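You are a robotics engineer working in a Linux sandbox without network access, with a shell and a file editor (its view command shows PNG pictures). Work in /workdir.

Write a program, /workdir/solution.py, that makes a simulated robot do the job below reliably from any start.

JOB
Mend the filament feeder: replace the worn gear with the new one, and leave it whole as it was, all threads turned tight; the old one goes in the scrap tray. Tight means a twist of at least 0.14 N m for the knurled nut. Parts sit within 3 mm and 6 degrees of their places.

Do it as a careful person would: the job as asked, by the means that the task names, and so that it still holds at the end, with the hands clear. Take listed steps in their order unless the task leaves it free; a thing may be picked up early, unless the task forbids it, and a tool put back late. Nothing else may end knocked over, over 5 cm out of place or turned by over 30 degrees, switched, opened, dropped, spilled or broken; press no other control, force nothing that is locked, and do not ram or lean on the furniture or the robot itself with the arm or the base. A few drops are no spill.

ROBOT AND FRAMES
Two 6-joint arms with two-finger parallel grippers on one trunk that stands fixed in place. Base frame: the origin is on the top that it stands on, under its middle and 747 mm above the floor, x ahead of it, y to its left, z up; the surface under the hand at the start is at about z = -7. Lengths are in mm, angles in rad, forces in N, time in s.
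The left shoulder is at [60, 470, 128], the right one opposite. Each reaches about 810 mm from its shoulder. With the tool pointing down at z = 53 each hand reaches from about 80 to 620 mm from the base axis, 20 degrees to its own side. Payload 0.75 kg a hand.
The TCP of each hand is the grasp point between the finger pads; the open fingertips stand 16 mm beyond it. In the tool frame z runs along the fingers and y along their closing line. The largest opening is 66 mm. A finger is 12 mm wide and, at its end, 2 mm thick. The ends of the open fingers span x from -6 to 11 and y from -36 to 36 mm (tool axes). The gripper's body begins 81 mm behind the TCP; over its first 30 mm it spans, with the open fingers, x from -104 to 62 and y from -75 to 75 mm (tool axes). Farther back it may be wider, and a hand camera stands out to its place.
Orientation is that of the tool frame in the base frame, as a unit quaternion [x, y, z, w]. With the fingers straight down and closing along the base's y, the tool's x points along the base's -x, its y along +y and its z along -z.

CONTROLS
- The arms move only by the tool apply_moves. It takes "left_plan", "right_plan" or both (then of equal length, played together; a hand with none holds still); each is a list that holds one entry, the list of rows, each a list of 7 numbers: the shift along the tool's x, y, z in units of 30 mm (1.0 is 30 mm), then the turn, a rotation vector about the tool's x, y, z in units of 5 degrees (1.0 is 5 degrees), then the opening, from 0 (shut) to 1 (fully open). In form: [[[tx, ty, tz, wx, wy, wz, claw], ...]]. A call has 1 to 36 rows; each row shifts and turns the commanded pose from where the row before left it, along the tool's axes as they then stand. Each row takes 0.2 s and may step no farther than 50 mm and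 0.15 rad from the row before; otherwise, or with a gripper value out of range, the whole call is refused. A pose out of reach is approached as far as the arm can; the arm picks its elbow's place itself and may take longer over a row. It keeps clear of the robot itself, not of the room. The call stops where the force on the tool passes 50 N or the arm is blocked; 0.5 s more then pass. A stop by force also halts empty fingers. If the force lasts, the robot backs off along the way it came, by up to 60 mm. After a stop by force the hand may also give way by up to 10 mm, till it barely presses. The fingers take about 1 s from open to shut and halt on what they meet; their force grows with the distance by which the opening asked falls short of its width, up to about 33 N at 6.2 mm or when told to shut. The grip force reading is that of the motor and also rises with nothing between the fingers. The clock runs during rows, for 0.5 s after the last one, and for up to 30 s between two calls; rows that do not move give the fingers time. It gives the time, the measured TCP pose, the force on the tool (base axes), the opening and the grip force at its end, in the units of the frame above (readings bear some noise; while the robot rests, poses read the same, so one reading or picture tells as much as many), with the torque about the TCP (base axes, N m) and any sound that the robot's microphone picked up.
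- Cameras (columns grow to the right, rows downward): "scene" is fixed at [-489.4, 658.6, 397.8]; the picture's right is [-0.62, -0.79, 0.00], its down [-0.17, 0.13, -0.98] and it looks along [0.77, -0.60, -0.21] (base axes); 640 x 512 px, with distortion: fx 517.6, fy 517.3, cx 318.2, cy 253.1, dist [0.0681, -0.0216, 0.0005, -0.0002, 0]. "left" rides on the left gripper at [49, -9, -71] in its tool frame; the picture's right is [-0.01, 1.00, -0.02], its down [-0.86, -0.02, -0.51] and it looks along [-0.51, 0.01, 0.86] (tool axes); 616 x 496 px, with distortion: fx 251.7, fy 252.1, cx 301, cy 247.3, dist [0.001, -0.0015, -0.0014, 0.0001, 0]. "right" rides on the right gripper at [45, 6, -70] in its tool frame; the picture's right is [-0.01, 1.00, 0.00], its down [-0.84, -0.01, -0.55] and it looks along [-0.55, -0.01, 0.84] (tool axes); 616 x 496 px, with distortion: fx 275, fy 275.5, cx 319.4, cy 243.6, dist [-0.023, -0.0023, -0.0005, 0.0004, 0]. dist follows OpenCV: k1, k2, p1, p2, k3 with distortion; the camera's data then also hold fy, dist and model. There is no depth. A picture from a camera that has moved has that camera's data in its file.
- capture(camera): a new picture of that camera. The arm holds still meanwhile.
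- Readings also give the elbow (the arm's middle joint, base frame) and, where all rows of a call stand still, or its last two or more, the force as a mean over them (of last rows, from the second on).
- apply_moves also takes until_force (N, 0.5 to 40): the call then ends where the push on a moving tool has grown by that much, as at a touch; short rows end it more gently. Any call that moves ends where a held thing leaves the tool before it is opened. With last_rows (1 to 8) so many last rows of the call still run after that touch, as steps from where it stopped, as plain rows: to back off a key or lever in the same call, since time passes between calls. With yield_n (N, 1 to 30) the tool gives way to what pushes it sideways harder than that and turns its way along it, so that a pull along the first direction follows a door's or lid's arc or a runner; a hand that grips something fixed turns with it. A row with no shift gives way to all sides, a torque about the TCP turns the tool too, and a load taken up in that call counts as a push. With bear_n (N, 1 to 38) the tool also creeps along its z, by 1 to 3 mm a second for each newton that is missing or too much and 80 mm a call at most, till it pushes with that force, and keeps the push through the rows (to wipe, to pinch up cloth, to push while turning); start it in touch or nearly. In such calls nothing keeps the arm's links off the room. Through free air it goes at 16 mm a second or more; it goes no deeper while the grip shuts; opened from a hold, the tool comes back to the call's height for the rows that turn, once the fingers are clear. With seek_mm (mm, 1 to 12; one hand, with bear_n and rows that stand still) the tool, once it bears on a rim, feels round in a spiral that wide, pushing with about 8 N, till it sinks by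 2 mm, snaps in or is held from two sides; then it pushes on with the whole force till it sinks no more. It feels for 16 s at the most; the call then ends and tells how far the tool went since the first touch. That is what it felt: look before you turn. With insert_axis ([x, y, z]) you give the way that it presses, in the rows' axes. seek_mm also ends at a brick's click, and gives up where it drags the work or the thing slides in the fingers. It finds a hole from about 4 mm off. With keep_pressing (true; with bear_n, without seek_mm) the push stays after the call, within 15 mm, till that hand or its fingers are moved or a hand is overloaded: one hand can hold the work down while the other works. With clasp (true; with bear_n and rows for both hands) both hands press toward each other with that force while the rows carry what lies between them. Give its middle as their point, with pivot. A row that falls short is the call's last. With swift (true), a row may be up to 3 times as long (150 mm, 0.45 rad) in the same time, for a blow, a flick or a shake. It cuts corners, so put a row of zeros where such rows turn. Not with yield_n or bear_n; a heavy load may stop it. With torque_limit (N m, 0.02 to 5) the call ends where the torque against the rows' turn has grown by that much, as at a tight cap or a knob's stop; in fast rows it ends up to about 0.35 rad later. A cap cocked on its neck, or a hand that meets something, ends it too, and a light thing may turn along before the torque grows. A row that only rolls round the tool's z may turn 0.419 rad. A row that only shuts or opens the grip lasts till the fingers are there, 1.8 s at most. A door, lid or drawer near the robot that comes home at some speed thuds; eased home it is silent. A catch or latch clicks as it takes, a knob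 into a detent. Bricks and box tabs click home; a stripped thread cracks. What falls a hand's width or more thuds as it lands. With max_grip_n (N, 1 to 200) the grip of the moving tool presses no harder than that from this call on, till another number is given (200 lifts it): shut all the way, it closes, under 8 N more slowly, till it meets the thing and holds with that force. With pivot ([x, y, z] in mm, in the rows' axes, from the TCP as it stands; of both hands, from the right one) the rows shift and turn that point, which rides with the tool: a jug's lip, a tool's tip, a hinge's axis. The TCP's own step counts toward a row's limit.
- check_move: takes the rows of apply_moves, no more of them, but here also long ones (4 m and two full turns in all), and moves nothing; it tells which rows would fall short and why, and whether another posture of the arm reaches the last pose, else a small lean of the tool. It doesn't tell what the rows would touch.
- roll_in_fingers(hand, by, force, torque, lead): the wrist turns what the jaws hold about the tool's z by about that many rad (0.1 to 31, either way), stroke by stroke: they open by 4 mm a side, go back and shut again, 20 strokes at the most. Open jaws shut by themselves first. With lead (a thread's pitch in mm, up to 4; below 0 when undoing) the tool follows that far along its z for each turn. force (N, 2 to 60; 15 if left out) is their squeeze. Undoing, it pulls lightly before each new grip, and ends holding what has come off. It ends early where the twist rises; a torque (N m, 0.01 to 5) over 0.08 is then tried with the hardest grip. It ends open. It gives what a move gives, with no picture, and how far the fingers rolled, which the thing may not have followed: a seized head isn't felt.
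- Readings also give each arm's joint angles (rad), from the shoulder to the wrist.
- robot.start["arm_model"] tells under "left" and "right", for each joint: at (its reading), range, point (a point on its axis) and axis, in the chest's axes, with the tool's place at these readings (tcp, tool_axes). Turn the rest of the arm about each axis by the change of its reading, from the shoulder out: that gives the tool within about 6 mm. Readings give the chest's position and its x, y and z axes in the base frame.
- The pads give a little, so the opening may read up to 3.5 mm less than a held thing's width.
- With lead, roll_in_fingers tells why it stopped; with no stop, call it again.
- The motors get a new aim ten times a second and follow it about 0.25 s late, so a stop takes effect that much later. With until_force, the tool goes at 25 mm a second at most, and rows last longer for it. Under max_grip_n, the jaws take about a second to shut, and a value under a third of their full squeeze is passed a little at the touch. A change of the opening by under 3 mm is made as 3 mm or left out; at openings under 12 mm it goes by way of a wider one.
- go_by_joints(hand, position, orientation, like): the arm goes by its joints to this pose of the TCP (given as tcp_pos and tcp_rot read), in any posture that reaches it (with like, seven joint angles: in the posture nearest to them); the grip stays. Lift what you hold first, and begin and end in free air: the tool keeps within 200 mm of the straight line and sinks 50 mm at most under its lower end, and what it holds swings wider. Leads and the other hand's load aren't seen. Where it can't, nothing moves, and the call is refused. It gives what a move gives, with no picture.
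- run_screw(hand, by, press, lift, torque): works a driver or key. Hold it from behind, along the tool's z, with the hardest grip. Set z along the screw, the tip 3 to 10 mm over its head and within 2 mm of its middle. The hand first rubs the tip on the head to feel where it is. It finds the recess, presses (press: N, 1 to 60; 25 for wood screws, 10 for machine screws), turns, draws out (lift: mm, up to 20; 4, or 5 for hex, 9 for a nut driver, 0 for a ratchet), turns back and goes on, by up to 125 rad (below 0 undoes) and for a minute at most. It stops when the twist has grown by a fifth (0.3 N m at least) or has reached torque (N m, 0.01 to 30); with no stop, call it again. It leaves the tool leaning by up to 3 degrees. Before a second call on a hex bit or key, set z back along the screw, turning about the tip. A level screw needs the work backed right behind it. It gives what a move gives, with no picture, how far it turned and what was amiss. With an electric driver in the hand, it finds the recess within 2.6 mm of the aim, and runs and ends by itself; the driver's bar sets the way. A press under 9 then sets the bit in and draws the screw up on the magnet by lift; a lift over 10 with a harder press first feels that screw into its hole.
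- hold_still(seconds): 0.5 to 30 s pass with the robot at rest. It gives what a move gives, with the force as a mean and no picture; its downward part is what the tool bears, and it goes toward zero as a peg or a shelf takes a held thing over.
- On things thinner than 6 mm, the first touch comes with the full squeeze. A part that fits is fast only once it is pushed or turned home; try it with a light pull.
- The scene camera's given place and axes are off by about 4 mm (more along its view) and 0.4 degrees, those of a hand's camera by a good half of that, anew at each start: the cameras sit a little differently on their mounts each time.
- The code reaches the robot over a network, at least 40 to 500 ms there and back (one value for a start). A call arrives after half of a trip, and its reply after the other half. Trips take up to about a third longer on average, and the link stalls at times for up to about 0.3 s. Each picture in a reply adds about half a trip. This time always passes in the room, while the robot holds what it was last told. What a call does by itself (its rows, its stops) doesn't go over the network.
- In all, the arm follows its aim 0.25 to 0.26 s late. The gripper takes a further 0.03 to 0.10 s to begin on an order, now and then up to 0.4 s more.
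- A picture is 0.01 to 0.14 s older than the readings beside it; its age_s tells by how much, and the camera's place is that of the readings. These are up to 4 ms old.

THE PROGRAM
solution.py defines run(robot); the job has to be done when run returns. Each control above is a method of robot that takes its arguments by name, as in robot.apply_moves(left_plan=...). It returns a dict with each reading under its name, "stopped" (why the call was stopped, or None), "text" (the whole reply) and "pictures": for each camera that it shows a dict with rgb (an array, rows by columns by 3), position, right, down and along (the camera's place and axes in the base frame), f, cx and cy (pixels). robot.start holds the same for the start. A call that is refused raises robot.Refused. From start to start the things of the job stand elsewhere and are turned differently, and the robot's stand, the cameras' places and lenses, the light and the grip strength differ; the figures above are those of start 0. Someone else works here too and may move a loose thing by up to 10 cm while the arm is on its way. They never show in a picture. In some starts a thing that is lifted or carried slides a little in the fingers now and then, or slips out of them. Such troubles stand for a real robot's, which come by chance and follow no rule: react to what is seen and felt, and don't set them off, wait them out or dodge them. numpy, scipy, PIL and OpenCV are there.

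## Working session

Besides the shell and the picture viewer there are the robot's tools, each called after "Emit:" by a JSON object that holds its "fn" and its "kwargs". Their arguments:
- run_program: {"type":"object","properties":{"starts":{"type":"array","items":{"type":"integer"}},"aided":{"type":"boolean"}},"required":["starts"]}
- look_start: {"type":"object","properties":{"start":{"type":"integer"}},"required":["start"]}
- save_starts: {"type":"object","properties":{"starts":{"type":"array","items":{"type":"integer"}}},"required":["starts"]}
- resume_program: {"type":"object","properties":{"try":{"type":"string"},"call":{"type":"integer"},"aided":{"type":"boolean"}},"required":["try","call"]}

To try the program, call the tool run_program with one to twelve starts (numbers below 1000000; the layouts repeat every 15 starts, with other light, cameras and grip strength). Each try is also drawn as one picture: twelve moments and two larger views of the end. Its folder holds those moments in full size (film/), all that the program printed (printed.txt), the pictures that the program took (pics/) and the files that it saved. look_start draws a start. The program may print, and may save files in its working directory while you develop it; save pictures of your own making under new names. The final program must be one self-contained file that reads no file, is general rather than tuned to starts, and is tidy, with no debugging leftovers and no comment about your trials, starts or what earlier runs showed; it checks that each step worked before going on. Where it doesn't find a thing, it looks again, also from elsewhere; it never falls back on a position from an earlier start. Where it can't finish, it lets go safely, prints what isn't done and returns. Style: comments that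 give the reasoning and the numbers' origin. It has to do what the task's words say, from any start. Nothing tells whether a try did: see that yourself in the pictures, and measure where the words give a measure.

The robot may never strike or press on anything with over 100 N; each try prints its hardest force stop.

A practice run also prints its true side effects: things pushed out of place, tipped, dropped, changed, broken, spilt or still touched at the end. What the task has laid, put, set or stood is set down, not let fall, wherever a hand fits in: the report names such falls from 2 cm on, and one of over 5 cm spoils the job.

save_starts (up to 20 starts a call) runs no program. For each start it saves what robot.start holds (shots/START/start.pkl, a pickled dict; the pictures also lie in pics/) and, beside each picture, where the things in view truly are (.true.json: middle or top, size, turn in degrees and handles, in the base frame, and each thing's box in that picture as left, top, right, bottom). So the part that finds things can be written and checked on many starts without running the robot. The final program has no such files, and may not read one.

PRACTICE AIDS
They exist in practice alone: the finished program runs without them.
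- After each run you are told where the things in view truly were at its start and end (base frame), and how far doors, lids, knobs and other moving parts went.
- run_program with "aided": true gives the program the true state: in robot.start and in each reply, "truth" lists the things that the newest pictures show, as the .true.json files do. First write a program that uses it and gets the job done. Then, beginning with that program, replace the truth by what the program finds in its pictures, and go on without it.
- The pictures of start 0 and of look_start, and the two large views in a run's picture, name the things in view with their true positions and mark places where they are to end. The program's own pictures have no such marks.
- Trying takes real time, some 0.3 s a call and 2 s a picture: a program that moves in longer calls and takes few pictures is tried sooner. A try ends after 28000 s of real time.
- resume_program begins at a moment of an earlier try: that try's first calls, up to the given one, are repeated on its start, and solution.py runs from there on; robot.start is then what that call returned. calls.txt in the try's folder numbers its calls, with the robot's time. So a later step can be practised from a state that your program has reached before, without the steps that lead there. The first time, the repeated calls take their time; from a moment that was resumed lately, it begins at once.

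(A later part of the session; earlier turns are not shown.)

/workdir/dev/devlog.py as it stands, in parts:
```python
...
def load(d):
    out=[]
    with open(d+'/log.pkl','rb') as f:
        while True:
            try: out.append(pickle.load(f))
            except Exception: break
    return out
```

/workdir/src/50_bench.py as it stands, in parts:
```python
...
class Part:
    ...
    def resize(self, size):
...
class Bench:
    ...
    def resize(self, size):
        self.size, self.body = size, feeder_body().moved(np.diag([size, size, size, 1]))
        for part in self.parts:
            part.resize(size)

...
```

```bash
cd /workdir && cat dev/hooks.py dev/devlog.py dev/lib.py dev/viz.py dev/tr.py dev/last.sh dev/build.sh; ls runs | tail -20
```

```text
import sys, traceback
_R=[None]; _OUT=[None]
def LOG(*a):
    if _OUT[0]: print(_R[0].n,*[round(float(v),2) if isinstance(v,(float,np.floating)) else v for v in a],file=_OUT[0])
def begin(robot):
    _R[0]=robot=Logged(robot); _OUT[0]=open('out.txt','w',buffering=1); return robot
BEGIN=begin
def LOG_PLAY(a,r):
    st=r['stopped'] or ''; ex={k:v for k,v in r.items() if 'approached' in k or k=='heard'}
    if ex or st and not any(w in st for w in('as much as was asked','it sank')): LOG('    !',a.side,st[:110],ex)
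def LOG_PLAN(part,plans):
    if not plans: return LOG('  no plan')
    c,a,t,b=min(plans,key=lambda p:p[0]); LOG('  plan',c,a.arm.side,a.pitch,round(np.degrees(a.turn)),round(np.degrees(b.turn)),t[:3,3],'t',a.arm.reply['time'])
def CHECKPOINT(rp,left):
    b=rp.bench; LOG('CHECKPOINT',left)
    pickle.dump(dict(left=left,arms=[{k:v for k,v in vars(a).items() if k!='robot'} for a in rp.arms],poses=[p.pose for p in b.parts],size=b.size,
        bench={k:(tuple(v) if isinstance(v,tuple) else v) for k,v in vars(b).items() if isinstance(v,(np.ndarray,tuple,float))}),open(f'ck{_R[0].n}.pkl','wb'))
def restore(robot,f):
    d=pickle.load(open('/workdir/runs/'+f,'rb')); rp=Repair.__new__(Repair); rp.grip=None; b=rp.bench=Bench(); b.resize(d['size']); rp.arms=[]
    for k,v in d['bench'].items(): setattr(b,k,Tray(*v) if 'tray' in k else v)
    for p,q in zip(b.parts,d['poses']): p.pose=q
    for v in d['arms']: a=Arm.__new__(Arm); vars(a).update(v); a.robot=robot; rp.arms.append(a)
    return rp,d['left']
"""development-only wrapper that records every call"""
import pickle, time, numpy as np
np.set_printoptions(precision=2, suppress=True, linewidth=220)
class Logged:
    def __init__(s, robot):
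        s._r=robot; s.start=robot.start; s.Refused=robot.Refused; s.n=0; s.tag=''
        s._f=open('log.pkl','wb'); s._dump('start',{},robot.start)
    def _dump(s,name,kw,r):
        pickle.dump(dict(n=s.n,name=name,kw=kw,r=r,tag=s.tag),s._f); s._f.flush()
    def note(s,/,**kw): s._dump('note',kw,None)
    def __getattr__(s,name):
        f=getattr(s._r,name)
        def g(**kw):
            r=f(**kw); s.n+=1; s._dump(name,kw,r); return r
        return g
def load(d):
    out=[]
    with open(d+'/log.pkl','rb') as f:
        while True:
            try: out.append(pickle.load(f))
            except Exception: break
    return out
import glob as _g, sys, pickle, json, time
for _f in sorted(_g.glob('/workdir/src/*.py')): exec(compile(open(_f).read(),_f,'exec'))
sys.path.insert(0,'/workdir/dev')
from devlog import *
exec(open('/workdir/dev/viz.py').read())
exec(open('/workdir/dev/hooks.py').read())
def draw(v,items,crop=None,sc=2,gam=0.7,mask=False,text=None):
    im=(255*(v.rgb/255.)**gam).astype(np.uint8)
    if mask: im[v.hidden]=im[v.hidden]//2+np.array([60,0,0],np.uint8)
    if crop is not None and len(crop)==3:
        u,w=np.clip(v.pixels(np.array(crop[0],float)),[crop[1],crop[2]],v.size-[crop[1],crop[2]]).astype(int); crop=(u-crop[1],w-crop[2],u+crop[1],w+crop[2])
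    l,t,r,b=crop or (0,0,im.shape[1],im.shape[0])
    im=cv2.resize(im[t:b,l:r],None,fx=sc,fy=sc,interpolation=cv2.INTER_CUBIC if sc>=1 else cv2.INTER_AREA)
    for (sh,M),col in zip(items,[(0,255,0),(255,0,255),(0,255,255),(255,0,0)]*3):
        for p in Edges(v,sh,M).pixels:
            q=(p-[l,t]+0.5)*sc-0.5
            cv2.circle(im,(int(round(q[0])),int(round(q[1]))),1 if sc>1.2 else 0,col,-1)
    if text: cv2.putText(im,text,(3,14),0,.5,(0,0,0),3); cv2.putText(im,text,(3,14),0,.5,(0,255,255),1)
    return im
def save(ims,cols,out='/tmp/a.png'):
    h=max(i.shape[0] for i in ims); w=max(i.shape[1] for i in ims)
    W=np.zeros((h*((len(ims)+cols-1)//cols),w*cols,3),np.uint8)
    for i,im in enumerate(ims): W[i//cols*h:i//cols*h+im.shape[0],i%cols*w:i%cols*w+im.shape[1]]=im
    cv2.imwrite(out,W[...,::-1])
class Fake:
    def __init__(s,start): s.start=start
def looks(run):
    L=load(run); out=[]
    for e,n in zip(L,L[1:]):
        if e['name']=='capture' and n['name']=='note' and 'camera' in n['kw']:
            k=n['kw']; v=View(list(e['r']['pictures'].values())[0],k['camera']); v.hidden=v.outline(fingers(round(k['opening']),75),k['tool'])
            v.k=k; v.tag=e['tag']; v.n=e['n']; v.truth=e['r'].get('truth'); out.append(v)
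    return out
def sv(n):
    S=pickle.load(open(f'/tmp/sv{n}.pkl','rb')); V=[]
    for d in S['views']: v=View.__new__(View); vars(v).update(d); V.append(v)
    b=Bench(); b.resize(S['s']); b.feeder=S['F']; return b,V,S
def mapim(b,V,extra=()):
    g=np.stack(np.meshgrid(np.arange(-200,520,2.5),np.arange(-440,440,2.5)),-1); c=np.dstack([g,np.full(g.shape[:2],b.table)]); im=np.zeros((*g.shape[:2],3)); best=np.full(g.shape[:2],1e9)
    for v in V:
        p=v.pixels(c); d=norm(g-v.camera[:2,3],axis=2)/v.camera[2,3]**2; m=v.shows(p)&(d<best); im[m]=v.colours(p)[m]; best[m]=d[m]
    im=(255*(im.clip(0,255)/255)**.8).astype(np.uint8); P=lambda p:np.round((np.array(p)[...,:2]-[-200,-440])/2.5).astype(np.int32)
    if hasattr(b,'room'):
        r=cv2.resize(b.room,None,fx=2,fy=2)
        for t,col in((3,(0,255,0)),(40,(255,255,255))): cv2.drawContours(im,cv2.findContours((r>t).astype(np.uint8),cv2.RETR_LIST,1)[0],-1,col,1)
        for t in(b.scrap_tray,b.parts_tray): cv2.polylines(im,[P(apply(t.frame,level(rectangle(*t.size),0)))],True,(255,0,255),1)
    for p,r in extra: cv2.circle(im,tuple(P(p).tolist()),int(r/2.5),(0,255,255),1)
    return np.ascontiguousarray(im.transpose(1,0,2)[::-1,::-1])
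# truth track of named things: tr.py run from to name...
import sys; sys.path.insert(0,'/workdir/dev')
from devlog import *
last={}
for e in load(sys.argv[1]):
    if int(sys.argv[2])<=e['n']<=int(sys.argv[3]) and e['r']:
        for w in sys.argv[4:]:
            cur=sorted((tuple(int(v) for v in t['centre']),int(t['yaw']),t['tilt']) for t in e['r'].get('truth',[]) if w in t['name'] and 'centre' in t)
            new=[c for c in cur if c not in last.get(w,[])]
            if new: print(e['n'],w,*new,end='; '); last[w]=cur+last.get(w,[])[:2]
print()
#!/bin/bash
# newest run directories (or the newest of one start)
n=$(ls /workdir/runs | cut -d_ -f1 | sort -n | tail -1)
if [ -n "$1" ]; then ls -d /workdir/runs/*_start$1 | sort | tail -1; else ls -dv /workdir/runs/${n}_*; fi
#!/bin/bash
# dev build: sources + logging wrapper.  usage: dev/build.sh dev/main.py
cd /workdir; (cat src/*.py; echo; cat dev/devlog.py dev/hooks.py $1) > solution.py; python -m pyflakes solution.py 2>/dev/null | grep -v "imported but\|redefinition"; python -c "import ast;ast.parse(open('solution.py').read())"
015_start0
016_start0
017_start0
018_start0
019_start15
019_start16
019_start17
019_start19
019_start20
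019_start21
019_start22
019_start23
019_start26
019_start27
019_start28
019_start29
020_start0
020_start12
020_start14
020_start5
```

```bash
cd /workdir && grep -v "refit 0\|in hand 0\|on peg" runs/020_start0/out.txt | cut -c1-230 | head -150
```

```text
37 calibrated [5.55 6.28] [147.87 -91.94  -9.72] 0.98 [array([-0.61,  0.35,  0.86,  0.82, -0.91,  3.82]), array([ 0.01,  0.01,  0.3 ,  0.44, -1.41, -1.23])] [0.17 0.99 1.08 0.6  0.49 0.25 0.17 0.3  0.32 0.13]
41   locate new gear 130 0.86 0.69 [251.71  66.89  -5.59] [-37.05 -35.74   0.13]
41 CHECKPOINT 12
41 === carry knob aside
41   plan 0.06 right 0.0 135 75 [ 290.   -140.     -9.72] t 80.6
49   lowered -0.96
54   grip knob True 26.5 [ 1.85  0.   18.36]
55     ! right  {'heard': 'pop'}
55   draw knob 4.08 [ 0.   0.1 -3.9] pop
56   along -0.37
62   in hand knob 0.6 [ 1.75 -0.03 19.04]
65   set down -0.02 [ 288.58 -138.4    -9.66] [ 1.7  1.6 -0.5]
68   locate knob 8 0.67 0.61 [ 289.09 -138.17  -10.33] [ 0.5   0.23 -0.67]
68 CHECKPOINT 11
68 === carry first nut aside
68   plan 0.34 right 0.0 120 45 [295.   -70.    -9.57] t 128.8
76   lowered 0.14
86   grip first nut True 19.2 [ 0.26  0.   21.02]
97   grip first nut True 19.2 [-0.19  0.   20.79]
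106   grip first nut True 20.0 [ 0.69  0.   20.6 ]
115   grip first nut True 20.5 [ 0.58  0.   20.8 ]
117   draw first nut 0.26 [  0.2   0.1 -12.4] pop
127   grip first nut True 20.5 [ 0.33  0.   20.71]
129   draw first nut 5.2 [ 0.4  0.5 -4.3] pop
130   along 0.0
136   in hand first nut 0.62 [ 0.36  0.08 19.96]
139   set down 0.66 [295.78 -67.22  -6.23] [-3.8 -5.4 -0.9]
142   locate first nut 8 0.72 0.62 [294.7  -67.59  -8.47] [-1.08 -0.36 -2.24]
142 CHECKPOINT 10
142 === carry second nut aside
142   plan 0.47 right 0.0 120 15 [135.    55.    -9.58] t 249.2
150   lowered 0.65
161   grip second nut True 19.5 [ 0.46  0.   18.72]
173   grip second nut True 19.2 [-0.26  0.   19.98]
186   grip second nut True 20.0 [ 0.02  0.   20.65]
197   grip second nut True 20.0 [ 0.44  0.   20.26]
206   grip second nut True 20.0 [-0.2   0.   20.56]
208   draw second nut 0.76 [  0.1  -1.8 -11.6] pop
219   grip second nut True 20.0 [ 0.28  0.   20.68]
221   draw second nut 3.52 [ 0.1  1.2 -3.6] pop
222   along 0.96
228   in hand second nut 0.47 [-0.11 -0.05 20.67]
231   set down -1.45 [135.97  57.8  -11.25] [ 2.4 10.2  1. ]
234   locate second nut 8 0.43 0.53 [135.18  56.98 -10.66] [-0.78 -0.81  0.58]
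234 CHECKPOINT 9
234 === carry cover aside
234   plan 0.79 right 0.0 180 105 [  25.   -190.     -9.73] t 405.8
242   lowered 0.8
244   grip cover True 34.5 [ 1.77  0.   16.66]
245   draw cover 4.89 [ 0.4  1.3 -4.2] pop
246   along -0.04
252   in hand cover 0.66 [ 2.14 -0.06 17.04]
255   set down 0.07 [  25.51 -189.81   -9.68] [ 1.4 -0.6  2.4]
258   locate cover 8 0.51 0.63 [  25.34 -189.2    -9.47] [-0.17  0.61  0.21]
258 CHECKPOINT 8
258 === carry worn gear in the scrap tray
258   plan 0.2 right 0.0 180 345 [ 235.78 -264.83   -5.72] t 446.8
265   lowered -1.62
267   grip worn gear True 20.2 [ 2.58  0.   25.23]
268   draw worn gear 5.52 [-0.4  0.3 -5.1] pop
269   along 0.15
275   in hand worn gear 0.63 [ 2.06 -0.04 25.33]
278   set down 1.63 [ 234.72 -264.25   -4.08] [-1.5 -1.6 -0.4]
281   locate worn gear 8 0.53 0.65 [ 235.15 -263.78   -4.45] [ 0.43  0.47 -0.37]
281 CHECKPOINT 7
281 === carry new gear on the feeder
281   plan 2.58 right -0.13 60 165 [143.68 -97.47  43.63] t 484.1
287   locate new gear 12 0.84 0.72 [251.41  64.89  -5.19] [-0.29 -2.01  0.4 ]
290   locate new gear 12 0.8 0.69 [251.63  64.48  -5.48] [ 0.21 -0.4  -0.28]
290   lowered 3.88
294   grip new gear True 20.0 [ 4.04  0.   27.42]
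298   in hand new gear 0.62 [ 3.91  0.01 27.43]
301   sought -42.34 [-0.3   0.07 -0.14] [-0.9  1.8  9. ]
302   down -0.2 [-0.8 -0.8  4.1]
306 CHECKPOINT 6
306 === carry cover on the feeder
306   plan 0.23 right 0.0 180 180 [142.36 -95.54  64.33] t 537.9
311   locate cover 12 0.49 0.64 [  25.74 -189.36   -9.58] [ 0.39 -0.15 -0.11]
314   locate cover 12 0.49 0.61 [  25.52 -189.66   -9.39] [-0.21 -0.3   0.19]
314   lowered -0.28
316   grip cover True 34.2 [ 2.24  0.   17.13]
321   in hand cover 0.61 [ 1.85 -0.06 17.16]
329   sought -15.42 [-0.74  0.59 -0.68] [0.5 0.4 4.3]
330   down 0.66 [-0.7  0.   1.2]
334 CHECKPOINT 5
334 === carry first nut on the feeder
334   plan 0.0 right 0.0 330 105 [ 171.13 -120.13   72.87] t 591.4
339   locate first nut 12 0.76 0.63 [295.28 -67.44  -8.83] [ 0.58  0.15 -0.37]
342   locate first nut 12 0.73 0.62 [295.09 -67.57  -8.94] [-0.19 -0.13 -0.11]
342   lowered 0.82
344   grip first nut True 20.5 [ 1.31  0.   21.14]
349   in hand first nut 0.73 [ 1.34 -0.   21.37]
354   sought -3.3 [ 0.19 -0.43 -4.97] [ 0.2 -1.2  0.3]
355   down 4.95 [-0.5 -2.2  2.2]
358   in hand first nut 0.72 [ 0.94 -0.01 21.59]
364   sought -3.53 [-0.7   0.19 -4.71] [6.3 1.6 8.5]
365   down 4.67 [-0.6 -2.1  3.4]
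368   in hand first nut 0.72 [ 0.77 -0.05 21.16]
371   sought -3.56 [-0.12 -0.45 -4.68] [-0.8 -2.7 -0.3]
372   down 4.6 [0.2 1.1 2.8]
375   in hand first nut 0.73 [ 0.68 -0.03 20.99]
378   sought -3.82 [ 0.09 -0.81 -4.41] [0.5 0.9 3.9]
379   down 4.33 [-0.6  0.2 -1.9]
383 CHECKPOINT 4
393   grip first nut True 20.5 [-0.25  0.   18.88]
394   stroke 4.21 True 2.69 0.04
402   grip first nut True 20.5 [-0.19  0.   19.37]
403   stroke 3.54 True 2.69 0.03
411   grip first nut True 20.2 [-0.19  0.   19.83]
412   stroke 2.68 True 2.7 0.07
419   grip first nut True 19.5 [-0.42  0.   19.68]
420   stroke 2.39 True 2.69 0.02
428   grip first nut True 19.5 [-0.31  0.   20.25]
429   stroke 1.62 True 2.69 0.02
439   grip first nut True 20.0 [ 0.19  0.   20.12]
440   stroke 1.23 True 2.69 -0.03
447   grip first nut True 20.2 [ 0.25  0.   21.04]
448     ! right stopped in row 7 (right hand): the torque grew by the amount asked; the commanded pose is now the measured one {}
448   stroke 0.14 False -0.73 0.01
457   grip first nut True 20.0 [ 0.3   0.   20.15]
468   tighten 1.08 -0.74 [0.14 0.02 0.1  0.15 0.26 0.35 0.28 0.22 0.38 0.32 0.3 ]
471 CHECKPOINT 3
471 === carry second nut on the feeder
471   plan 0.32 right 0.0 330 120 [115.96 -75.55  71.86] t 840.1
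476   locate second nut 12 0.46 0.55 [135.35  57.12 -10.36] [0.16 0.14 0.3 ]
479   locate second nut 12 0.44 0.58 [135.44  56.94 -10.34] [ 0.09 -0.18  0.02]
479   lowered 0.5
481   grip second nut True 19.2 [ 1.91  0.   20.4 ]
486   in hand second nut 0.7 [ 2.37 -0.03 20.22]
490   sought -3.94 [ 2.36  6.45 -4.31] [2.7 5.4 7.6]
491   down 4.38 [0.  1.8 3.6]
495 CHECKPOINT 2
504   grip second nut True 20.5 [-0.34  0.   19.13]
505   stroke 3.69 True 2.69 0.0
512   grip second nut True 20.5 [-0.4   0.   18.98]
513   stroke 3.23 True 2.69 0.04
520   grip second nut True 20.2 [-0.11  0.   19.53]
521   stroke 2.53 True 2.69 0.0
528   grip second nut True 19.2 [-0.28  0.   19.77]
529   stroke 1.75 True 2.7 0.0
537   grip second nut True 19.2 [ 0.05  0.   20.2 ]
538   stroke 1.27 True 2.69 0.01
547   grip second nut True 19.5 [-0.37  0.   20.14]
548   stroke 0.58 True 2.69 0.01
555   grip second nut True 20.0 [ 0.37  0.   20.9 ]
556     ! right stopped in row 7 (right hand): the torque grew by the amount asked; the commanded pose is now the measured one {}
556   stroke -0.21 False -0.93 -0.25
565   grip second nut True 19.2 [-0.26  0.   20.04]
577   tighten 0.51 -0.8 [0.15 0.18 0.26 0.39 0.3  0.25 0.39 0.31 0.27 0.43 0.34 0.32]
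580 CHECKPOINT 1
```

```bash
cd /workdir && sed -n '/^580 CHECKPOINT/,$p' runs/020_start0/out.txt | cut -c1-200; echo ------14; tail -32 runs/020_start14/out.txt | grep -v '^  File\|^    \|^Traceback' | cut -c1-200; python dev/tr.py runs/020_start14 150 999 nut; echo ------12; grep "locate first\|set down\|=== carry first\|plan" runs/020_start12/out.txt | cut -c1-200; python dev/tr.py runs/020_start12 100 999 nut | tail -c 900
```

```text
580 CHECKPOINT 1
580 === carry knob on the feeder
580   plan 0.03 right 0.0 135 135 [ 137.88 -104.16   75.21] t 1018.0
585   locate knob 12 0.67 0.61 [ 289.09 -137.77  -10.52] [ 0.01  0.4  -0.19]
588   locate knob 12 0.7 0.54 [ 288.94 -137.66  -10.66] [-0.15  0.11 -0.14]
588   lowered 0.42
590   grip knob True 26.5 [ 1.13  0.   18.8 ]
594     in hand 0.01 0.6 [ 1.46 -0.01 -1.2   0.06  0.36  0.  ]
594     in hand 0.2 0.67 [ 1.55 -0.08 -1.35 -0.13  2.06  0.01]
594     in hand 0.01 0.6 [ 0.19 -0.15 -1.19  0.07  0.37  0.  ]
594     in hand 0.2 0.68 [ 0.28 -0.22 -1.32 -0.13  2.1   0.01]
594   in hand knob 0.67 [ 2.93 -0.06 17.47]
594   refit 0.62 [ 137.06 -102.94   -9.64] -38.43
600   sought -9.35 [ 0.15 -0.01 -0.76] [-0.8  0.6  5.6]
601   down 1.06 [0.  0.3 3.5]
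602     ! right stopped in row 10 (right hand): the force on the tool changed by as much as was asked; the commanded pose now  {'heard': 'snap'}
602   press 14 -0.21 snap
606   refit 0.61 [ 136.88 -103.09   -9.91] -38.41
606   on peg knob 0.69 [0.05 0.1  0.2 ]
606 CHECKPOINT 0
------14
281     in hand 0.2 0.71 [-1.28 -0.14  0.39  0.02 -0.28  0.  ]
281     in hand 0.01 0.71 [-0.42  0.33  0.36  0.03 -0.03 -0.02]
281     in hand 0.2 0.71 [-0.47  0.33  0.42  0.03 -0.33 -0.02]
281   in hand second nut 0.71 [-0.39 -0.14 19.4 ]
284   set down 12.8 [250.51 -30.38  33.86] [ 2.6  6.8 -2.6]
287   locate second nut 8 0.3 0.27 [252.57 -38.1   33.87] [ 2.06 -7.73  0.01]
287 === carry second nut aside
287   plan 0.36 right 0.0 195 75 [235.   -45.     0.25] t 482.0
292   locate second nut 12 0.4 0.3 [247.39 -39.94  34.42] [-3.12 -9.56  0.56]
296   locate second nut 130 0.35 0.38 [258.2  -24.27  33.69] [ 7.7   6.1  -0.18]
299   locate second nut 130 0.46 0.39 [258.41 -25.77  34.04] [7.9  4.61 0.18]
302   locate second nut 130 0.45 0.45 [258.81 -26.05  33.55] [ 8.3   4.33 -0.31]
302 === carry second nut aside
302   plan 0.36 right 0.0 195 75 [235.   -45.     0.25] t 510.6
306   locate second nut 12 0.38 0.3 [248.89 -38.84  33.65] [ -9.92 -12.79   0.09]
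310   locate second nut 130 0.31 0.34 [259.96 -27.5   33.68] [ 1.15 -1.46  0.13]
313   locate second nut 130 0.46 0.39 [259.68 -25.27  33.55] [0.87 0.77 0.  ]
316   locate second nut 130 0.31 0.37 [256.42 -29.02  33.63] [-2.39 -2.98  0.08]
316 TROUBLE Traceback (most recent call last):
<run_path>.Trouble: the second nut is nowhere to be seen

150 nut ((123, 33, 84), -126, 0) ((137, 103, 87), 141, 0); 164 nut ((137, 103, 87), 140, 0); 165 nut ((137, 103, 87), 94, 0); 180 nut ((137, 103, 88), 47, 1); 181 nut ((137, 103, 91), 47, 1); 183 nut ((136, 104, 103), 47, 1); 184 nut ((136, 104, 122), 47, 1); 185 nut ((276, 65, 128), -88, 1); 186 nut ((282, 65, 43), -88, 1); 187 nut ((277, 67, 33), -87, 0); 189 nut ((275, 69, 5), -87, 1); 190 nut ((275, 69, 5), -86, 0); 222 nut ((123, 33, 84), -127, 0); 223 nut ((123, 33, 85), 178, 0); 237 nut ((123, 33, 85), 177, 0); 238 nut ((123, 33, 86), 124, 0); 250 nut ((123, 33, 86), 126, 0); 251 nut ((123, 32, 86), 77, 0); 258 nut ((123, 32, 86), 79, 0); 259 nut ((123, 32, 87), 31, 0); 260 nut ((123, 31, 87), 32, 0); 261 nut ((123, 30, 87), 32, 0); 273 nut ((123, 30, 87), -15, 1); 274 nut ((123, 29, 92), -14, 1); 276 nut ((123, 28, 104), -14, 1); 277 nut ((123, 26, 123), -14, 1); 278 nut ((232, -37, 120), -176, 1); 279 nut ((234, -39, 41), -177, 0); 280 nut ((231, -41, 28), -177, 0); 282 nut ((233, -40, 5), -176, 0); 283 nut ((238, -36, 16), -176, 2); 284 nut ((247, -33, 38), -176, 5); 285 nut ((253, -28, 9), 131, 90); 
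------12
41   plan 0.02 right 0.0 165 30 [ 385.   -240.     -3.99] t 103.1
86   set down 0.11 [ 384.92 -241.59   -3.12] [-1.3 -1.8  0.1]
89 === carry first nut aside
89   plan 0.05 right 0.0 165 75 [170.   -85.    -3.02] t 216.4
181   set down -0.62 [169.12 -85.05  -3.65] [1.5 4.  2.2]
184   locate first nut 8 0.69 0.64 [169.27 -85.03  -3.97] [ 0.14  0.02 -0.32]
184   plan 0.33 right 0.0 165 75 [195.   -25.    -4.18] t 405.7
284   set down 0.36 [196.   -23.95  -3.82] [1.4 2.6 2.2]
287   plan 1.68 right 0.0 180 30 [ 335.  -325.    -3.8] t 605.7
309   set down 0.55 [ 334.36 -324.73   -3.07] [-1.3 -0.8 -2.1]
312   plan 0.14 right 0.0 180 60 [ 195.67 -228.03    0.01] t 655.7
339   set down -1.4 [ 193.43 -230.67   -1.18] [-1.8 -2.8 -1.4]
342   plan 3.85 right -0.13 60 180 [ 315.79 -117.07   45.85] t 716.0
355   plan 3.81 right -0.13 60 180 [ 315.79 -117.07   45.85] t 742.0
399   plan 0.01 right 0.0 180 180 [ 316.83 -114.9    65.79] t 860.8
422 === carry first nut on the feeder
422   plan 0.0 right 0.0 0 165 [ 304.69 -148.15   73.18] t 914.2
427   locate first nut 12 0.71 0.66 [169.02 -84.85  -3.94] [-0.25  0.18  0.03]
430   locate first nut 12 0.65 0.66 [169.05 -84.8   -4.04] [ 0.03  0.06 -0.1 ]
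482 === carry first nut on the feeder
482   plan 0.0 right 0.0 165 165 [ 296.57 -155.63   73.13] t 1090.1
490   locate first nut 130 0.24 0.34 [ 428.83 -131.41   73.71] [132.49  24.18   0.2 ]
493   locate first nut 130 0.36 0.31 [ 262.27 -235.22   73.64] [-34.07 -79.64   0.13]
496   locate first nut 130 0.31 0.32 [ 253.33 -173.94   73.4 ] [-43.01 -18.36  -0.11]
100), 115, 0); 453 nut ((303, -144, 102), 115, 2); 455 nut ((303, -146, 91), 115, 2); 457 nut ((302, -146, 88), 115, 0); 458 nut ((302, -146, 102), 116, 0); 459 nut ((303, -145, 103), 117, 1); 461 nut ((303, -147, 92), 117, 1); 462 nut ((303, -145, 91), 116, 0); 463 nut ((303, -146, 91), 117, 0); 464 nut ((302, -147, 91), 117, 0); 465 nut ((298, -151, 88), 114, 0); 466 nut ((290, -150, 91), 116, 1); 467 nut ((287, -151, 121), 116, 2); 468 nut ((298, -146, 126), 120, 1); 469 nut ((304, -146, 113), 121, 1); 470 nut ((301, -146, 101), 121, 1); 471 nut ((301, -146, 100), 121, 1); 472 nut ((296, -151, 93), 121, 1); 473 nut ((296, -152, 93), 121, 1); 474 nut ((297, -150, 93), 121, 1); 475 nut ((297, -151, 93), 121, 1); 476 nut ((296, -151, 93), 121, 1); 477 nut ((295, -152, 88), 121, 0); 478 nut ((295, -152, 88), 120, 0); 479 nut ((303, -157, 93), 118, 1); 480 nut ((303, -157, 84), 120, 21); 
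```

```bash
cd /workdir && awk '$1>=273 && $1<=287' runs/020_start14/out.txt | cut -c1-170; echo; awk '$1>=342 && $1<=484' runs/020_start12/out.txt | grep -v "in hand 0"| cut -c1-170; python - <<'E'
import sys; sys.path.insert(0,'dev')
from devlog import *
for e in load('runs/020_start14'):
    if 279<=e['n']<=285 and e['name']=='apply_moves':
        r=e['r']; print(e['n'],{k:v for k,v in e['kw'].items() if 'plan' not in k},[len(v[0]) for k,v in e['kw'].items() if 'plan' in k],r['right_tcp_pos'],r['right_ft_force'],r['stopped'])
E
```

```text
274   draw second nut 4.16 [ 0.3  0.7 -3.9] 
275   refit 0.68 [132.35  66.79   0.25] 79.41
275   along 0.04
281     in hand 0.01 0.71 [-1.24 -0.13  0.33  0.02 -0.03  0.  ]
281     in hand 0.2 0.71 [-1.28 -0.14  0.39  0.02 -0.28  0.  ]
281     in hand 0.01 0.71 [-0.42  0.33  0.36  0.03 -0.03 -0.02]
281     in hand 0.2 0.71 [-0.47  0.33  0.42  0.03 -0.33 -0.02]
281   in hand second nut 0.71 [-0.39 -0.14 19.4 ]
284   set down 12.8 [250.51 -30.38  33.86] [ 2.6  6.8 -2.6]
287   locate second nut 8 0.3 0.27 [252.57 -38.1   33.87] [ 2.06 -7.73  0.01]
287 === carry second nut aside
287   plan 0.36 right 0.0 195 75 [235.   -45.     0.25] t 482.0

342   locate worn gear 8 0.49 0.61 [ 192.93 -230.85   -0.67] [-0.5  -0.18  0.51]
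342 CHECKPOINT 7
342 === carry new gear on the feeder
342   plan 3.85 right -0.13 60 180 [ 315.79 -117.07   45.85] t 716.0
347   locate new gear 12 0.8 0.72 [262.93  81.35   0.72] [-0.54  0.17  0.39]
350   locate new gear 12 0.78 0.69 [262.9   81.56   0.46] [-0.03  0.21 -0.26]
350   lowered 9.04
355   locate new gear 130 0.77 0.77 [263.42  80.71   0.66] [ 0.52 -0.86  0.19]
355 === carry new gear on the feeder
355   plan 3.81 right -0.13 60 180 [ 315.79 -117.07   45.85] t 742.0
360   locate new gear 12 0.79 0.72 [263.02  81.32   0.66] [-0.4   0.62  0.01]
364   locate new gear 12 0.75 0.69 [263.09  81.4    0.17] [ 0.08  0.08 -0.5 ]
364   lowered 1.03
370   grip new gear True 18.8 [ 3.75  0.   25.39]
374   in hand new gear 0.61 [ 3.71  0.12 25.72]
374   refit 0.54 [ 316.8  -114.84   -4.47] -110.46
384   sought -38.89 [-1.2   0.13 -1.22] [-0.3 -0.7  2.6]
385   down 2.07 [-1.6 -1.6 -2.6]
388   in hand new gear 0.62 [ 3.77  0.14 25.7 ]
388   refit 0.51 [ 316.79 -115.12   -4.36] -110.43
394   sought -39.27 [-0.2   0.36 -0.8 ] [-1.2 -2.1  2.9]
395   down 0.86 [-2.3 -2.3  0.2]
399   refit 0.53 [ 316.83 -114.9    -4.54] -110.6
399   on peg new gear 0.53 [-0.21 -0.25  1.2 ]
399 CHECKPOINT 6
399 === carry cover on the feeder
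399   plan 0.01 right 0.0 180 180 [ 316.83 -114.9    65.79] t 860.8
404   locate cover 12 0.51 0.57 [ 334.54 -324.64   -3.33] [-0.12 -0.04  0.07]
407   locate cover 12 0.45 0.52 [ 334.55 -324.69   -3.03] [ 0.02 -0.05  0.3 ]
407   lowered -0.12
409   grip cover True 32.3 [ 1.63  0.   16.97]
414   in hand cover 0.66 [ 1.67  0.04 16.91]
414   refit 0.73 [ 317.28 -114.57   -5.27] -110.44
417   sought -13.38 [ 0.09 -0.07 -1.82] [-0.7  0.8  0. ]
418   down 1.64 [-2.5 -2.7 -1.5]
422   refit 0.63 [ 316.95 -115.19   -4.55] -110.41
422   on peg cover 0.63 [-0.01  0.09  0.38]
422 CHECKPOINT 5
422 === carry first nut on the feeder
422   plan 0.0 right 0.0 0 165 [ 304.69 -148.15   73.18] t 914.2
427   locate first nut 12 0.71 0.66 [169.02 -84.85  -3.94] [-0.25  0.18  0.03]
430   locate first nut 12 0.65 0.66 [169.05 -84.8   -4.04] [ 0.03  0.06 -0.1 ]
430   lowered -0.9
436   grip first nut True 18.8 [ 2.18  0.   18.79]
441   in hand first nut 0.72 [ 2.3   0.06 17.95]
441   refit 0.64 [ 316.94 -115.03   -3.99] -110.4
445   sought -2.22 [-0.16  0.38 -5.58] [-1.6 -2.5  3.3]
448   in hand first nut 0.69 [ 2.36  0.05 17.91]
448   refit 0.64 [ 316.47 -115.53   -4.57] -110.36
451   sought -1.39 [-1.08  0.15 -6.47] [-0.6 -1.9 -3.1]
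454   in hand first nut 0.64 [ 2.2   0.05 18.14]
454   refit 0.63 [ 316.64 -116.45   -4.11] -110.95
457   sought -2.46 [-0.66  0.21 -5.34] [-0.4  0.8  3.5]
460   in hand first nut 0.67 [ 2.38  0.06 17.87]
460   refit 0.63 [ 316.02 -117.6    -4.53] -110.91
465   sought -2.03 [-5.74  2.83 -5.79] [ 1.6 -4.7 15.6]
471   in hand first nut 0.66 [ 2.3   0.04 17.76]
471   refit 0.61 [ 310.45 -121.86   -3.21] -112.42
477   sought -3.39 [-1.55  0.45 -4.42] [-0.4 -0.7 -4.9]
478   down 4.34 [-1.4 -2.1  1. ]
482   refit 0.51 [ 309.83 -123.06   -4.6 ] -112.15
482   on peg first nut 0.16 [ 0.05 -0.02 -0.01]
482 === carry first nut on the feeder
482   plan 0.0 right 0.0 165 165 [ 296.57 -155.63   73.13] t 1090.1
279 {'until_force': 12.0} [17] [236.9, -42.3, 53.1] [1.0, 1.3, 2.8] None
280 {'until_force': 9.0} [7] [233.6, -44.0, 40.2] [0.0, 1.0, 2.1] None
282 {'until_force': 10.0} [6] [235.6, -43.0, 17.3] [-1.0, -2.4, 1.2] stopped in row 6 (right hand): the force on the tool changed by as much as was asked; the commanded pose now lies on the row's line, as far along as the tool got
283 {'until_force': 7.0} [8] [240.7, -39.7, 28.0] [0.8, 4.0, 0.9] stopped in row 5 (right hand): the force on the tool changed by as much as was asked; the commanded pose now lies on the row's line, as far along as the tool got
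284 {} [1] [249.1, -37.5, 49.5] [2.6, 6.8, -2.6] None
285 {} [2] [248.7, -39.4, 49.4] [-2.1, -3.9, -0.4] None
```

```bash
cd /workdir && python - <<'E'
import pickle,glob,numpy as np,sys
sys.path.insert(0,'dev')
from devlog import *
for r in ('0','12','14'):
    for f in sorted(glob.glob(f'runs/020_start{r}/ck*.pkl'),key=lambda f:int(f.split('ck')[-1][:-4])):
        d=pickle.load(open(f,'rb')); print(r,f.split('/')[-1],*[(a['side'][0],np.round(a['sag']*1000).astype(int).tolist()) for a in d['arms']])
L=load('runs/020_start12')
for e in L:
    if e['n'] in (445,465,477): 
        print(e['n'],{k:v for k,v in e['r'].items() if k not in('truth','text','pictures') and 'left' not in k and 'chest' not in k})
L=load('runs/020_start14')
for e in L:
    if e['kw'].get('keep_pressing'): print(e['n'],{k:v for k,v in e['r'].items() if k not in('truth','text','pictures') and 'chest' not in k})
E
```

```text
0 ck41.pkl ('r', [6, 5, 4, -5, -1, 4]) ('l', [5, 14, 5, -9, 0, 4])
0 ck68.pkl ('r', [-1, 5, -3, 1, 15, -2]) ('l', [8, 14, -5, -9, 0, 7])
0 ck142.pkl ('r', [-5, 15, -12, 2, 13, -3]) ('l', [8, 14, -5, -9, 0, 7])
0 ck234.pkl ('r', [-3, 5, 6, -2, -7, -3]) ('l', [8, 14, -5, -9, 0, 7])
0 ck258.pkl ('r', [-1, 1, -1, -4, 1, 3]) ('l', [8, 14, -5, -9, 0, 7])
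0 ck281.pkl ('r', [-2, -1, 0, 2, 6, 2]) ('l', [8, 14, -5, -9, 0, 7])
0 ck306.pkl ('r', [-3, 7, -3, -4, 3, 1]) ('l', [8, 14, -5, -9, 0, 7])
0 ck334.pkl ('r', [2, 3, 0, 1, 7, 2]) ('l', [8, 14, -5, -9, 0, 7])
0 ck383.pkl ('r', [0, 7, -3, 0, 8, -2]) ('l', [8, 14, -5, -9, 0, 7])
0 ck471.pkl ('r', [2, 4, 0, -1, -3, -2]) ('l', [8, 14, -5, -9, 0, 7])
0 ck495.pkl ('r', [1, 5, 0, -5, 1, -1]) ('l', [8, 14, -5, -9, 0, 7])
0 ck580.pkl ('r', [-2, 3, 4, 2, -5, -38]) ('l', [8, 14, -5, -9, 0, 7])
0 ck606.pkl ('r', [-2, 0, -1, 4, 0, -8]) ('l', [8, 14, -5, -9, 0, 7])
12 ck41.pkl ('r', [5, 10, -3, 0, -8, 12]) ('l', [0, -2, 8, 1, -4, 2])
12 ck89.pkl ('r', [-1, 10, -6, 5, 15, 8]) ('l', [18, 38, 29, -14, -19, 17])
12 ck184.pkl ('r', [1, 5, 1, -7, 6, 8]) ('l', [18, 38, 29, -14, -19, 17])
12 ck287.pkl ('r', [1, 10, -3, -6, 10, 0]) ('l', [18, 38, 29, -14, -19, 17])
12 ck312.pkl ('r', [-3, 9, -6, 11, 4, -6]) ('l', [18, 38, 29, -14, -19, 17])
12 ck342.pkl ('r', [0, 4, -5, -5, 16, 3]) ('l', [18, 38, 29, -14, -19, 17])
12 ck399.pkl ('r', [1, 4, 2, -2, 1, 2]) ('l', [13, 49, 33, -10, -24, 15])
12 ck422.pkl ('r', [-2, 9, -3, 3, 8, -3]) ('l', [13, 49, 33, -10, -24, 15])
14 ck41.pkl ('l', [7, -4, 11, -7, -7, 2]) ('r', [7, 12, 3, -16, 11, 14])
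14 ck91.pkl ('l', [0, 2, 4, -7, -3, 0]) ('r', [58, 27, 10, -36, 2, 52])
14 ck194.pkl ('l', [2, 4, 6, 1, -6, -1]) ('r', [58, 27, 10, -36, 2, 52])
445 {'stopped': 'stopped in row 5 (right hand): it sank and bears again, or is held from two sides; the commanded pose is now the measured one', 'time': 975.3, 'right_tcp_pos': [304.4, -143.3, 101.0], 'right_tcp_rot': [-0.468, 0.884, 0.008, 0.007], 'right_ft_force': [-1.6, -2.5, 3.3], 'right_mean force': [-0.33, -1.66, 8.33], 'right_wrist_torque': [0.05, -0.28, 0.01], 'right_opening': 18.6, 'right_grasp_force': 33.2, 'right_joint angles': [0.925, 0.222, 0.0, 1.714, 0.01, 1.189, -0.054], 'right_elbow': [135.2, -371.1, 408.2], "right joints allow a turn about the tool's z of": [2.967, -2.967], 'the right tool went since the first touch': [-2.1, -2.3, -3.5], 'stopped in row 5 (right hand)': 'it sank and bears again, or is held from two sides; the commanded pose is now the measured one'}
465 {'stopped': None, 'time': 1049.6, 'right_tcp_pos': [298.7, -150.3, 100.5], 'right_tcp_rot': [-0.424, 0.905, 0.012, 0.019], 'right_ft_force': [1.6, -4.7, 15.6], 'right_mean force': [1.1, -1.78, 8.11], 'right_wrist_torque': [-0.22, 0.09, -0.02], 'right_opening': 18.1, 'right_grasp_force': 33.0, 'right_joint angles': [0.929, 0.18, 0.0, 1.775, 0.003, 1.145, 0.049], 'right_elbow': [127.0, -380.0, 413.0], "right joints allow a turn about the tool's z of": [2.967, -2.967], 'the right tool went since the first touch': [-4.4, -3.9, -0.4]}
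477 {'stopped': 'stopped in row 5 (right hand): it sank and bears again, or is held from two sides; the commanded pose is now the measured one', 'time': 1082.6, 'right_tcp_pos': [296.0, -151.4, 100.4], 'right_tcp_rot': [-0.476, 0.879, 0.019, 0.016], 'right_ft_force': [-0.4, -0.7, -4.9], 'right_mean force': [0.63, 1.43, 8.21], 'right_wrist_torque': [-0.08, 0.11, -0.02], 'right_opening': 18.1, 'right_grasp_force': 32.8, 'right_joint angles': [0.923, 0.173, 0.0, 1.785, 0.023, 1.141, -0.079], 'right_elbow': [125.9, -382.0, 413.0], "right joints allow a turn about the tool's z of": [3.142, -2.967], 'the right tool went since the first touch': [-2.9, -2.9, -3.3], 'stopped in row 5 (right hand)': 'it sank and bears again, or is held from two sides; the commanded pose is now the measured one'}
71 {'stopped': None, 'time': 137.6, 'left_tcp_pos': [133.3, 67.6, 97.4], 'left_tcp_rot': [0.671, 0.741, 0.001, -0.021], 'left_ft_force': [1.9, -1.9, 3.4], 'left_mean force': [0.51, -2.16, 2.81], 'left_wrist_torque': [0.19, 0.24, -0.03], 'left_opening': 24.6, 'left_grasp_force': 32.3, 'left_joint angles': [1.379, 0.262, 0.0, 1.669, 0.023, 1.248, -0.099], 'left_elbow': [86.0, 337.0, 401.9], 'right_tcp_pos': [115.4, 3.2, 17.5], 'right_tcp_rot': [0.05, 0.891, 0.451, 0.025], 'right_ft_force': [-0.2, -6.4, 28.4], 'right_mean force': [-0.78, -5.94, 21.19], 'right_still pressing with': 20, 'right_wrist_torque': [-2.8, 0.04, -0.28], 'right_opening': 0.0, 'right_grasp_force': 23.5, 'right_joint angles': [1.452, 0.344, 0.0, 2.243, -0.019, -0.382, 1.583], 'right_elbow': [78.9, -314.0, 390.1], "right joints allow a turn about the tool's z of": [1.396, -4.538]}
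```

```bash
cd /workdir && python dev/tr.py runs/020_start0 40 68 knob; python dev/tr.py runs/020_start0 580 700 knob;  python dev/tr.py runs/020_start0 40 700 feeder | cut -c1-1800; python - <<'E'
import sys; sys.path.insert(0,'dev')
from devlog import *
L=load('runs/020_start0')
for t in L[0]['r']['truth']: print(t)
E
```

```text
40 knob ((146, -93, 85), -42, 0); 55 knob ((146, -93, 89), -42, 0); 57 knob ((146, -93, 103), -42, 0); 58 knob ((146, -94, 124), -42, 0); 59 knob ((285, -140, 127), -60, 1); 60 knob ((290, -140, 34), -61, 0); 61 knob ((287, -140, 22), -60, 0); 63 knob ((287, -138, 0), -60, 2); 64 knob ((287, -138, -1), -60, 0); 65 knob ((286, -138, 0), -61, 1); 66 knob ((286, -138, -1), -61, 0); 
580 knob ((286, -138, -1), -61, 0); 591 knob ((287, -139, 121), -61, 0); 592 knob ((140, -109, 124), -39, 0); 593 knob ((135, -109, 113), -39, 1); 595 knob ((135, -107, 101), -39, 2); 596 knob ((135, -103, 99), -39, 2); 597 knob ((137, -104, 99), -39, 2); 598 knob ((136, -103, 97), -39, 2); 600 knob ((136, -104, 86), -39, 2); 601 knob ((136, -104, 87), -41, 2); 602 knob ((135, -104, 85), -43, 2); 603 knob ((135, -104, 85), -45, 2); 604 knob ((135, -104, 85), -45, 0); 
40 feeder ((145, -92, 40), -42, 0) ((145, -92, 71), -42, 0); 115 feeder ((145, -92, 71), -43, 0); 117 feeder ((144, -94, 72), -44, 0) ((144, -93, 40), -43, 0); 118 feeder ((144, -94, 71), -44, 0) ((144, -93, 40), -44, 0); 119 feeder ((145, -93, 40), -44, 0); 162 feeder ((143, -94, 40), -42, 0) ((143, -94, 71), -42, 0); 187 feeder ((142, -94, 40), -41, 0) ((142, -94, 71), -41, 0); 198 feeder ((140, -95, 40), -40, 0) ((140, -95, 71), -40, 0); 208 feeder ((140, -95, 41), -40, 0) ((140, -95, 72), -40, 0); 209 feeder ((140, -95, 41), -39, 0); 210 feeder ((140, -95, 40), -39, 0) ((140, -95, 71), -39, 0); 220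 feeder ((139, -95, 40), -39, 0) ((139, -95, 71), -39, 0); 245 feeder ((139, -96, 76), -39, 0); 247 feeder ((139, -96, 97), -39, 0); 248 feeder ((139, -97, 122), -39, 0); 249 feeder ((24, -188, 123), -75, 0); 250 feeder ((20, -187, 32), -75, 1); 251 feeder ((21, -187, 22), -75, 0); 252 feeder ((21, -188, 22), -75, 0); 253 feeder ((21, -187, -4), -75, 0); 316 feeder ((22, -187, -3), -75, 0); 317 feeder ((22, -189, 122), -75, 1); 318 feeder ((139, -97, 121), -39, 0); 319 feeder ((140, -96, 109), -39, 0); 320 feeder ((140, -96, 101), -39, 0); 322 feeder ((139, -94, 89), -39, 1); 323 feeder ((138, -95, 89), -38, 1); 324 feeder ((139, -95, 89), -39, 1); 325 feeder ((140, -95, 89), -39, 1); 327 feeder ((139, -96, 89), -39, 1); 328 feeder ((140, -96, 89), -39, 0); 329 feeder ((139, -96, 71), -39, 0); 331 feeder ((139, -96, 72), -39, 0); 354 feeder ((140, -96, 71), -39, 0) ((140, -95, 40), -39, 0); 364 feeder ((140, -96, 40), -40, 0) ((140, -96, 71), -40, 0); 366 feeder ((140, -97, 40), -41, 0) ((140, -97, 71), -41, 0); 373 feeder ((140, -99, 71), -41, 0) ((141, -98, 40), -41, 0); 378 feeder ((141, -98, 71), -41, 0); 394 feeder ((141, -98, 40), -42, 0); 403 feeder ((141, -99, 40),
{'name': 'feeder body', 'centre': [145.0, -92.0, 40.0], 'size': [128.0, 99.0, 96.0], 'yaw': -42.0, 'tilt': 0, 'foot_top_z': [-7.0, 88.0]}
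{'name': 'new gear', 'centre': [249.0, 65.0, 6.0], 'size': [21.0, 21.0, 20.0], 'yaw': 90.0, 'tilt': 0, 'foot_top_z': [-3.0, 16.0]}
{'name': 'feeder cover', 'centre': [145.0, -92.0, 71.0], 'size': [93.0, 35.0, 8.0], 'yaw': -42.0, 'tilt': 0, 'foot_top_z': [67.0, 75.0]}
{'name': 'knurled nut', 'centre': [117.0, -66.0, 82.0], 'size': [22.0, 22.0, 13.0], 'yaw': 49.0, 'tilt': 0, 'foot_top_z': [75.0, 88.0]}
{'name': 'knurled nut', 'centre': [173.0, -117.0, 83.0], 'size': [22.0, 22.0, 13.0], 'yaw': 80.0, 'tilt': 0, 'foot_top_z': [76.0, 89.0]}
{'name': 'feed knob', 'centre': [146.0, -93.0, 85.0], 'size': [28.0, 28.0, 14.0], 'yaw': -42.0, 'tilt': 0, 'foot_top_z': [78.0, 92.0]}
{'name': 'scrap tray', 'top': [232.0, -268.0, -3.0], 'size': [107.0, 103.0], 'yaw': -109.0}
{'name': 'scrap tray', 'centre': [232.0, -268.0, 3.0], 'size': [118.0, 112.0, 21.0], 'yaw': -109.0, 'tilt': 0, 'foot_top_z': [-7.0, 14.0]}
{'name': 'leaflet', 'centre': [517.0, -178.0, 125.0], 'size': [420.0, 193.0, 265.0], 'yaw': -84.0, 'tilt': 0, 'foot_top_z': [-7.0, 258.0]}
{'name': 'toy crab', 'centre': [264.0, -610.0, 4.0], 'size': [45.0, 44.0, 23.0], 'yaw': -18.0, 'tilt': 0, 'foot_top_z': [-7.0, 16.0]}
{'name': 'clicker case', 'centre': [155.0, -606.0, 3.0], 'size': [108.0, 36.0, 21.0], 'yaw': 39.0, 'tilt': 0, 'foot_top_z': [-7.0, 13.0]}
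{'name': 'parts tray', 'centre': [286.0, 99.0, -2.0], 'size': [152.0, 164.0, 10.0], 'yaw': -87.0, 'tilt': 0, 'foot_top_z': [-7.0, 3.0]}
```

```bash
cd /workdir && python - <<'E'
import json,glob,cv2,numpy as np
c=[]
for f in glob.glob('shots/*/pics/*.true.json'):
    d=json.load(open(f)); d=d if isinstance(d,list) else d.get('things',d)
    for t in d:
        if 'leaflet' in t['name']:
            b=[v for k,v in t.items() if 'box' in k][0]; c.append(((b[2]-b[0])*(b[3]-b[1]),f,b))
c.sort(reverse=True); print(c[:6])
ims=[]
sc=[x for x in c if 'scene' not in x[1]][:4]
for a,f,b in sc:
    im=cv2.imread(f.replace('.true.json','.png')); ims.append(cv2.resize(im,(500,400)))
cv2.imwrite('/tmp/a.png',np.vstack([np.hstack(ims[:2]),np.hstack(ims[2:4])]))
E
```

```text
Traceback (most recent call last):
  File "<stdin>", line 7, in <module>
IndexError: list index out of range
```

```bash
cd /workdir && ls shots/0/pics; head -c 700 shots/0/pics/*scene.true.json; ls runs/019_start15/pics | head -30
```

```text
000_left.json
000_left.png
000_left.true.json
000_right.json
000_right.png
000_right.true.json
000_scene.json
000_scene.png
000_scene.true.json
{"time_s": 0.0, "things": [{"name": "feeder body", "centre": [145.0, -92.0, 40.0], "size": [128.0, 99.0, 96.0], "yaw": -42.0, "tilt": 0, "foot_top_z": [-7.0, 88.0], "box": [394, 313, 444, 359]}, {"name": "new gear", "centre": [249.0, 65.0, 6.0], "size": [21.0, 21.0, 20.0], "yaw": 90.0, "tilt": 0, "foot_top_z": [-3.0, 16.0], "box": [321, 336, 333, 349]}, {"name": "feeder cover", "centre": [145.0, -92.0, 71.0], "size": [93.0, 35.0, 8.0], "yaw": -42.0, "tilt": 0, "foot_top_z": [67.0, 75.0], "box": [411, 299, 437, 318]}, {"name": "knurled nut", "centre": [117.0, -66.0, 82.0], "size": [22.0, 22.0, 13.0], "yaw": 49.0, "tilt": 0, "foot_top_z":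 [75.0, 88.0], "box": [420, 305, 432, 313]}, {"name": "k000_left.json
000_left.png
000_right.json
000_right.png
000_scene.json
000_scene.png
004_left.json
004_left.png
007_left.json
007_left.png
009_left.json
009_left.png
013_right.json
013_right.png
015_right.json
015_right.png
017_right.json
017_right.png
022_right.json
022_right.png
024_right.json
024_right.png
027_right.json
027_right.png
029_right.json
029_right.png
032_right.json
032_right.png
036_left.json
036_left.png
```

```bash
cd /workdir && python - <<'E'
import json,glob,cv2,numpy as np
ims=[cv2.imread(sorted(glob.glob(f'runs/019_start{n}/pics/0*_{s}.png'))[1]) for n,s in((15,'right'),(16,'left'),(17,'right'),(19,'left'))]
cv2.imwrite('/tmp/a.png',np.vstack([np.hstack([i[:300] for i in ims[:2]]),np.hstack([i[:300] for i in ims[2:4]])]))
E
```

```text
(no output)
```

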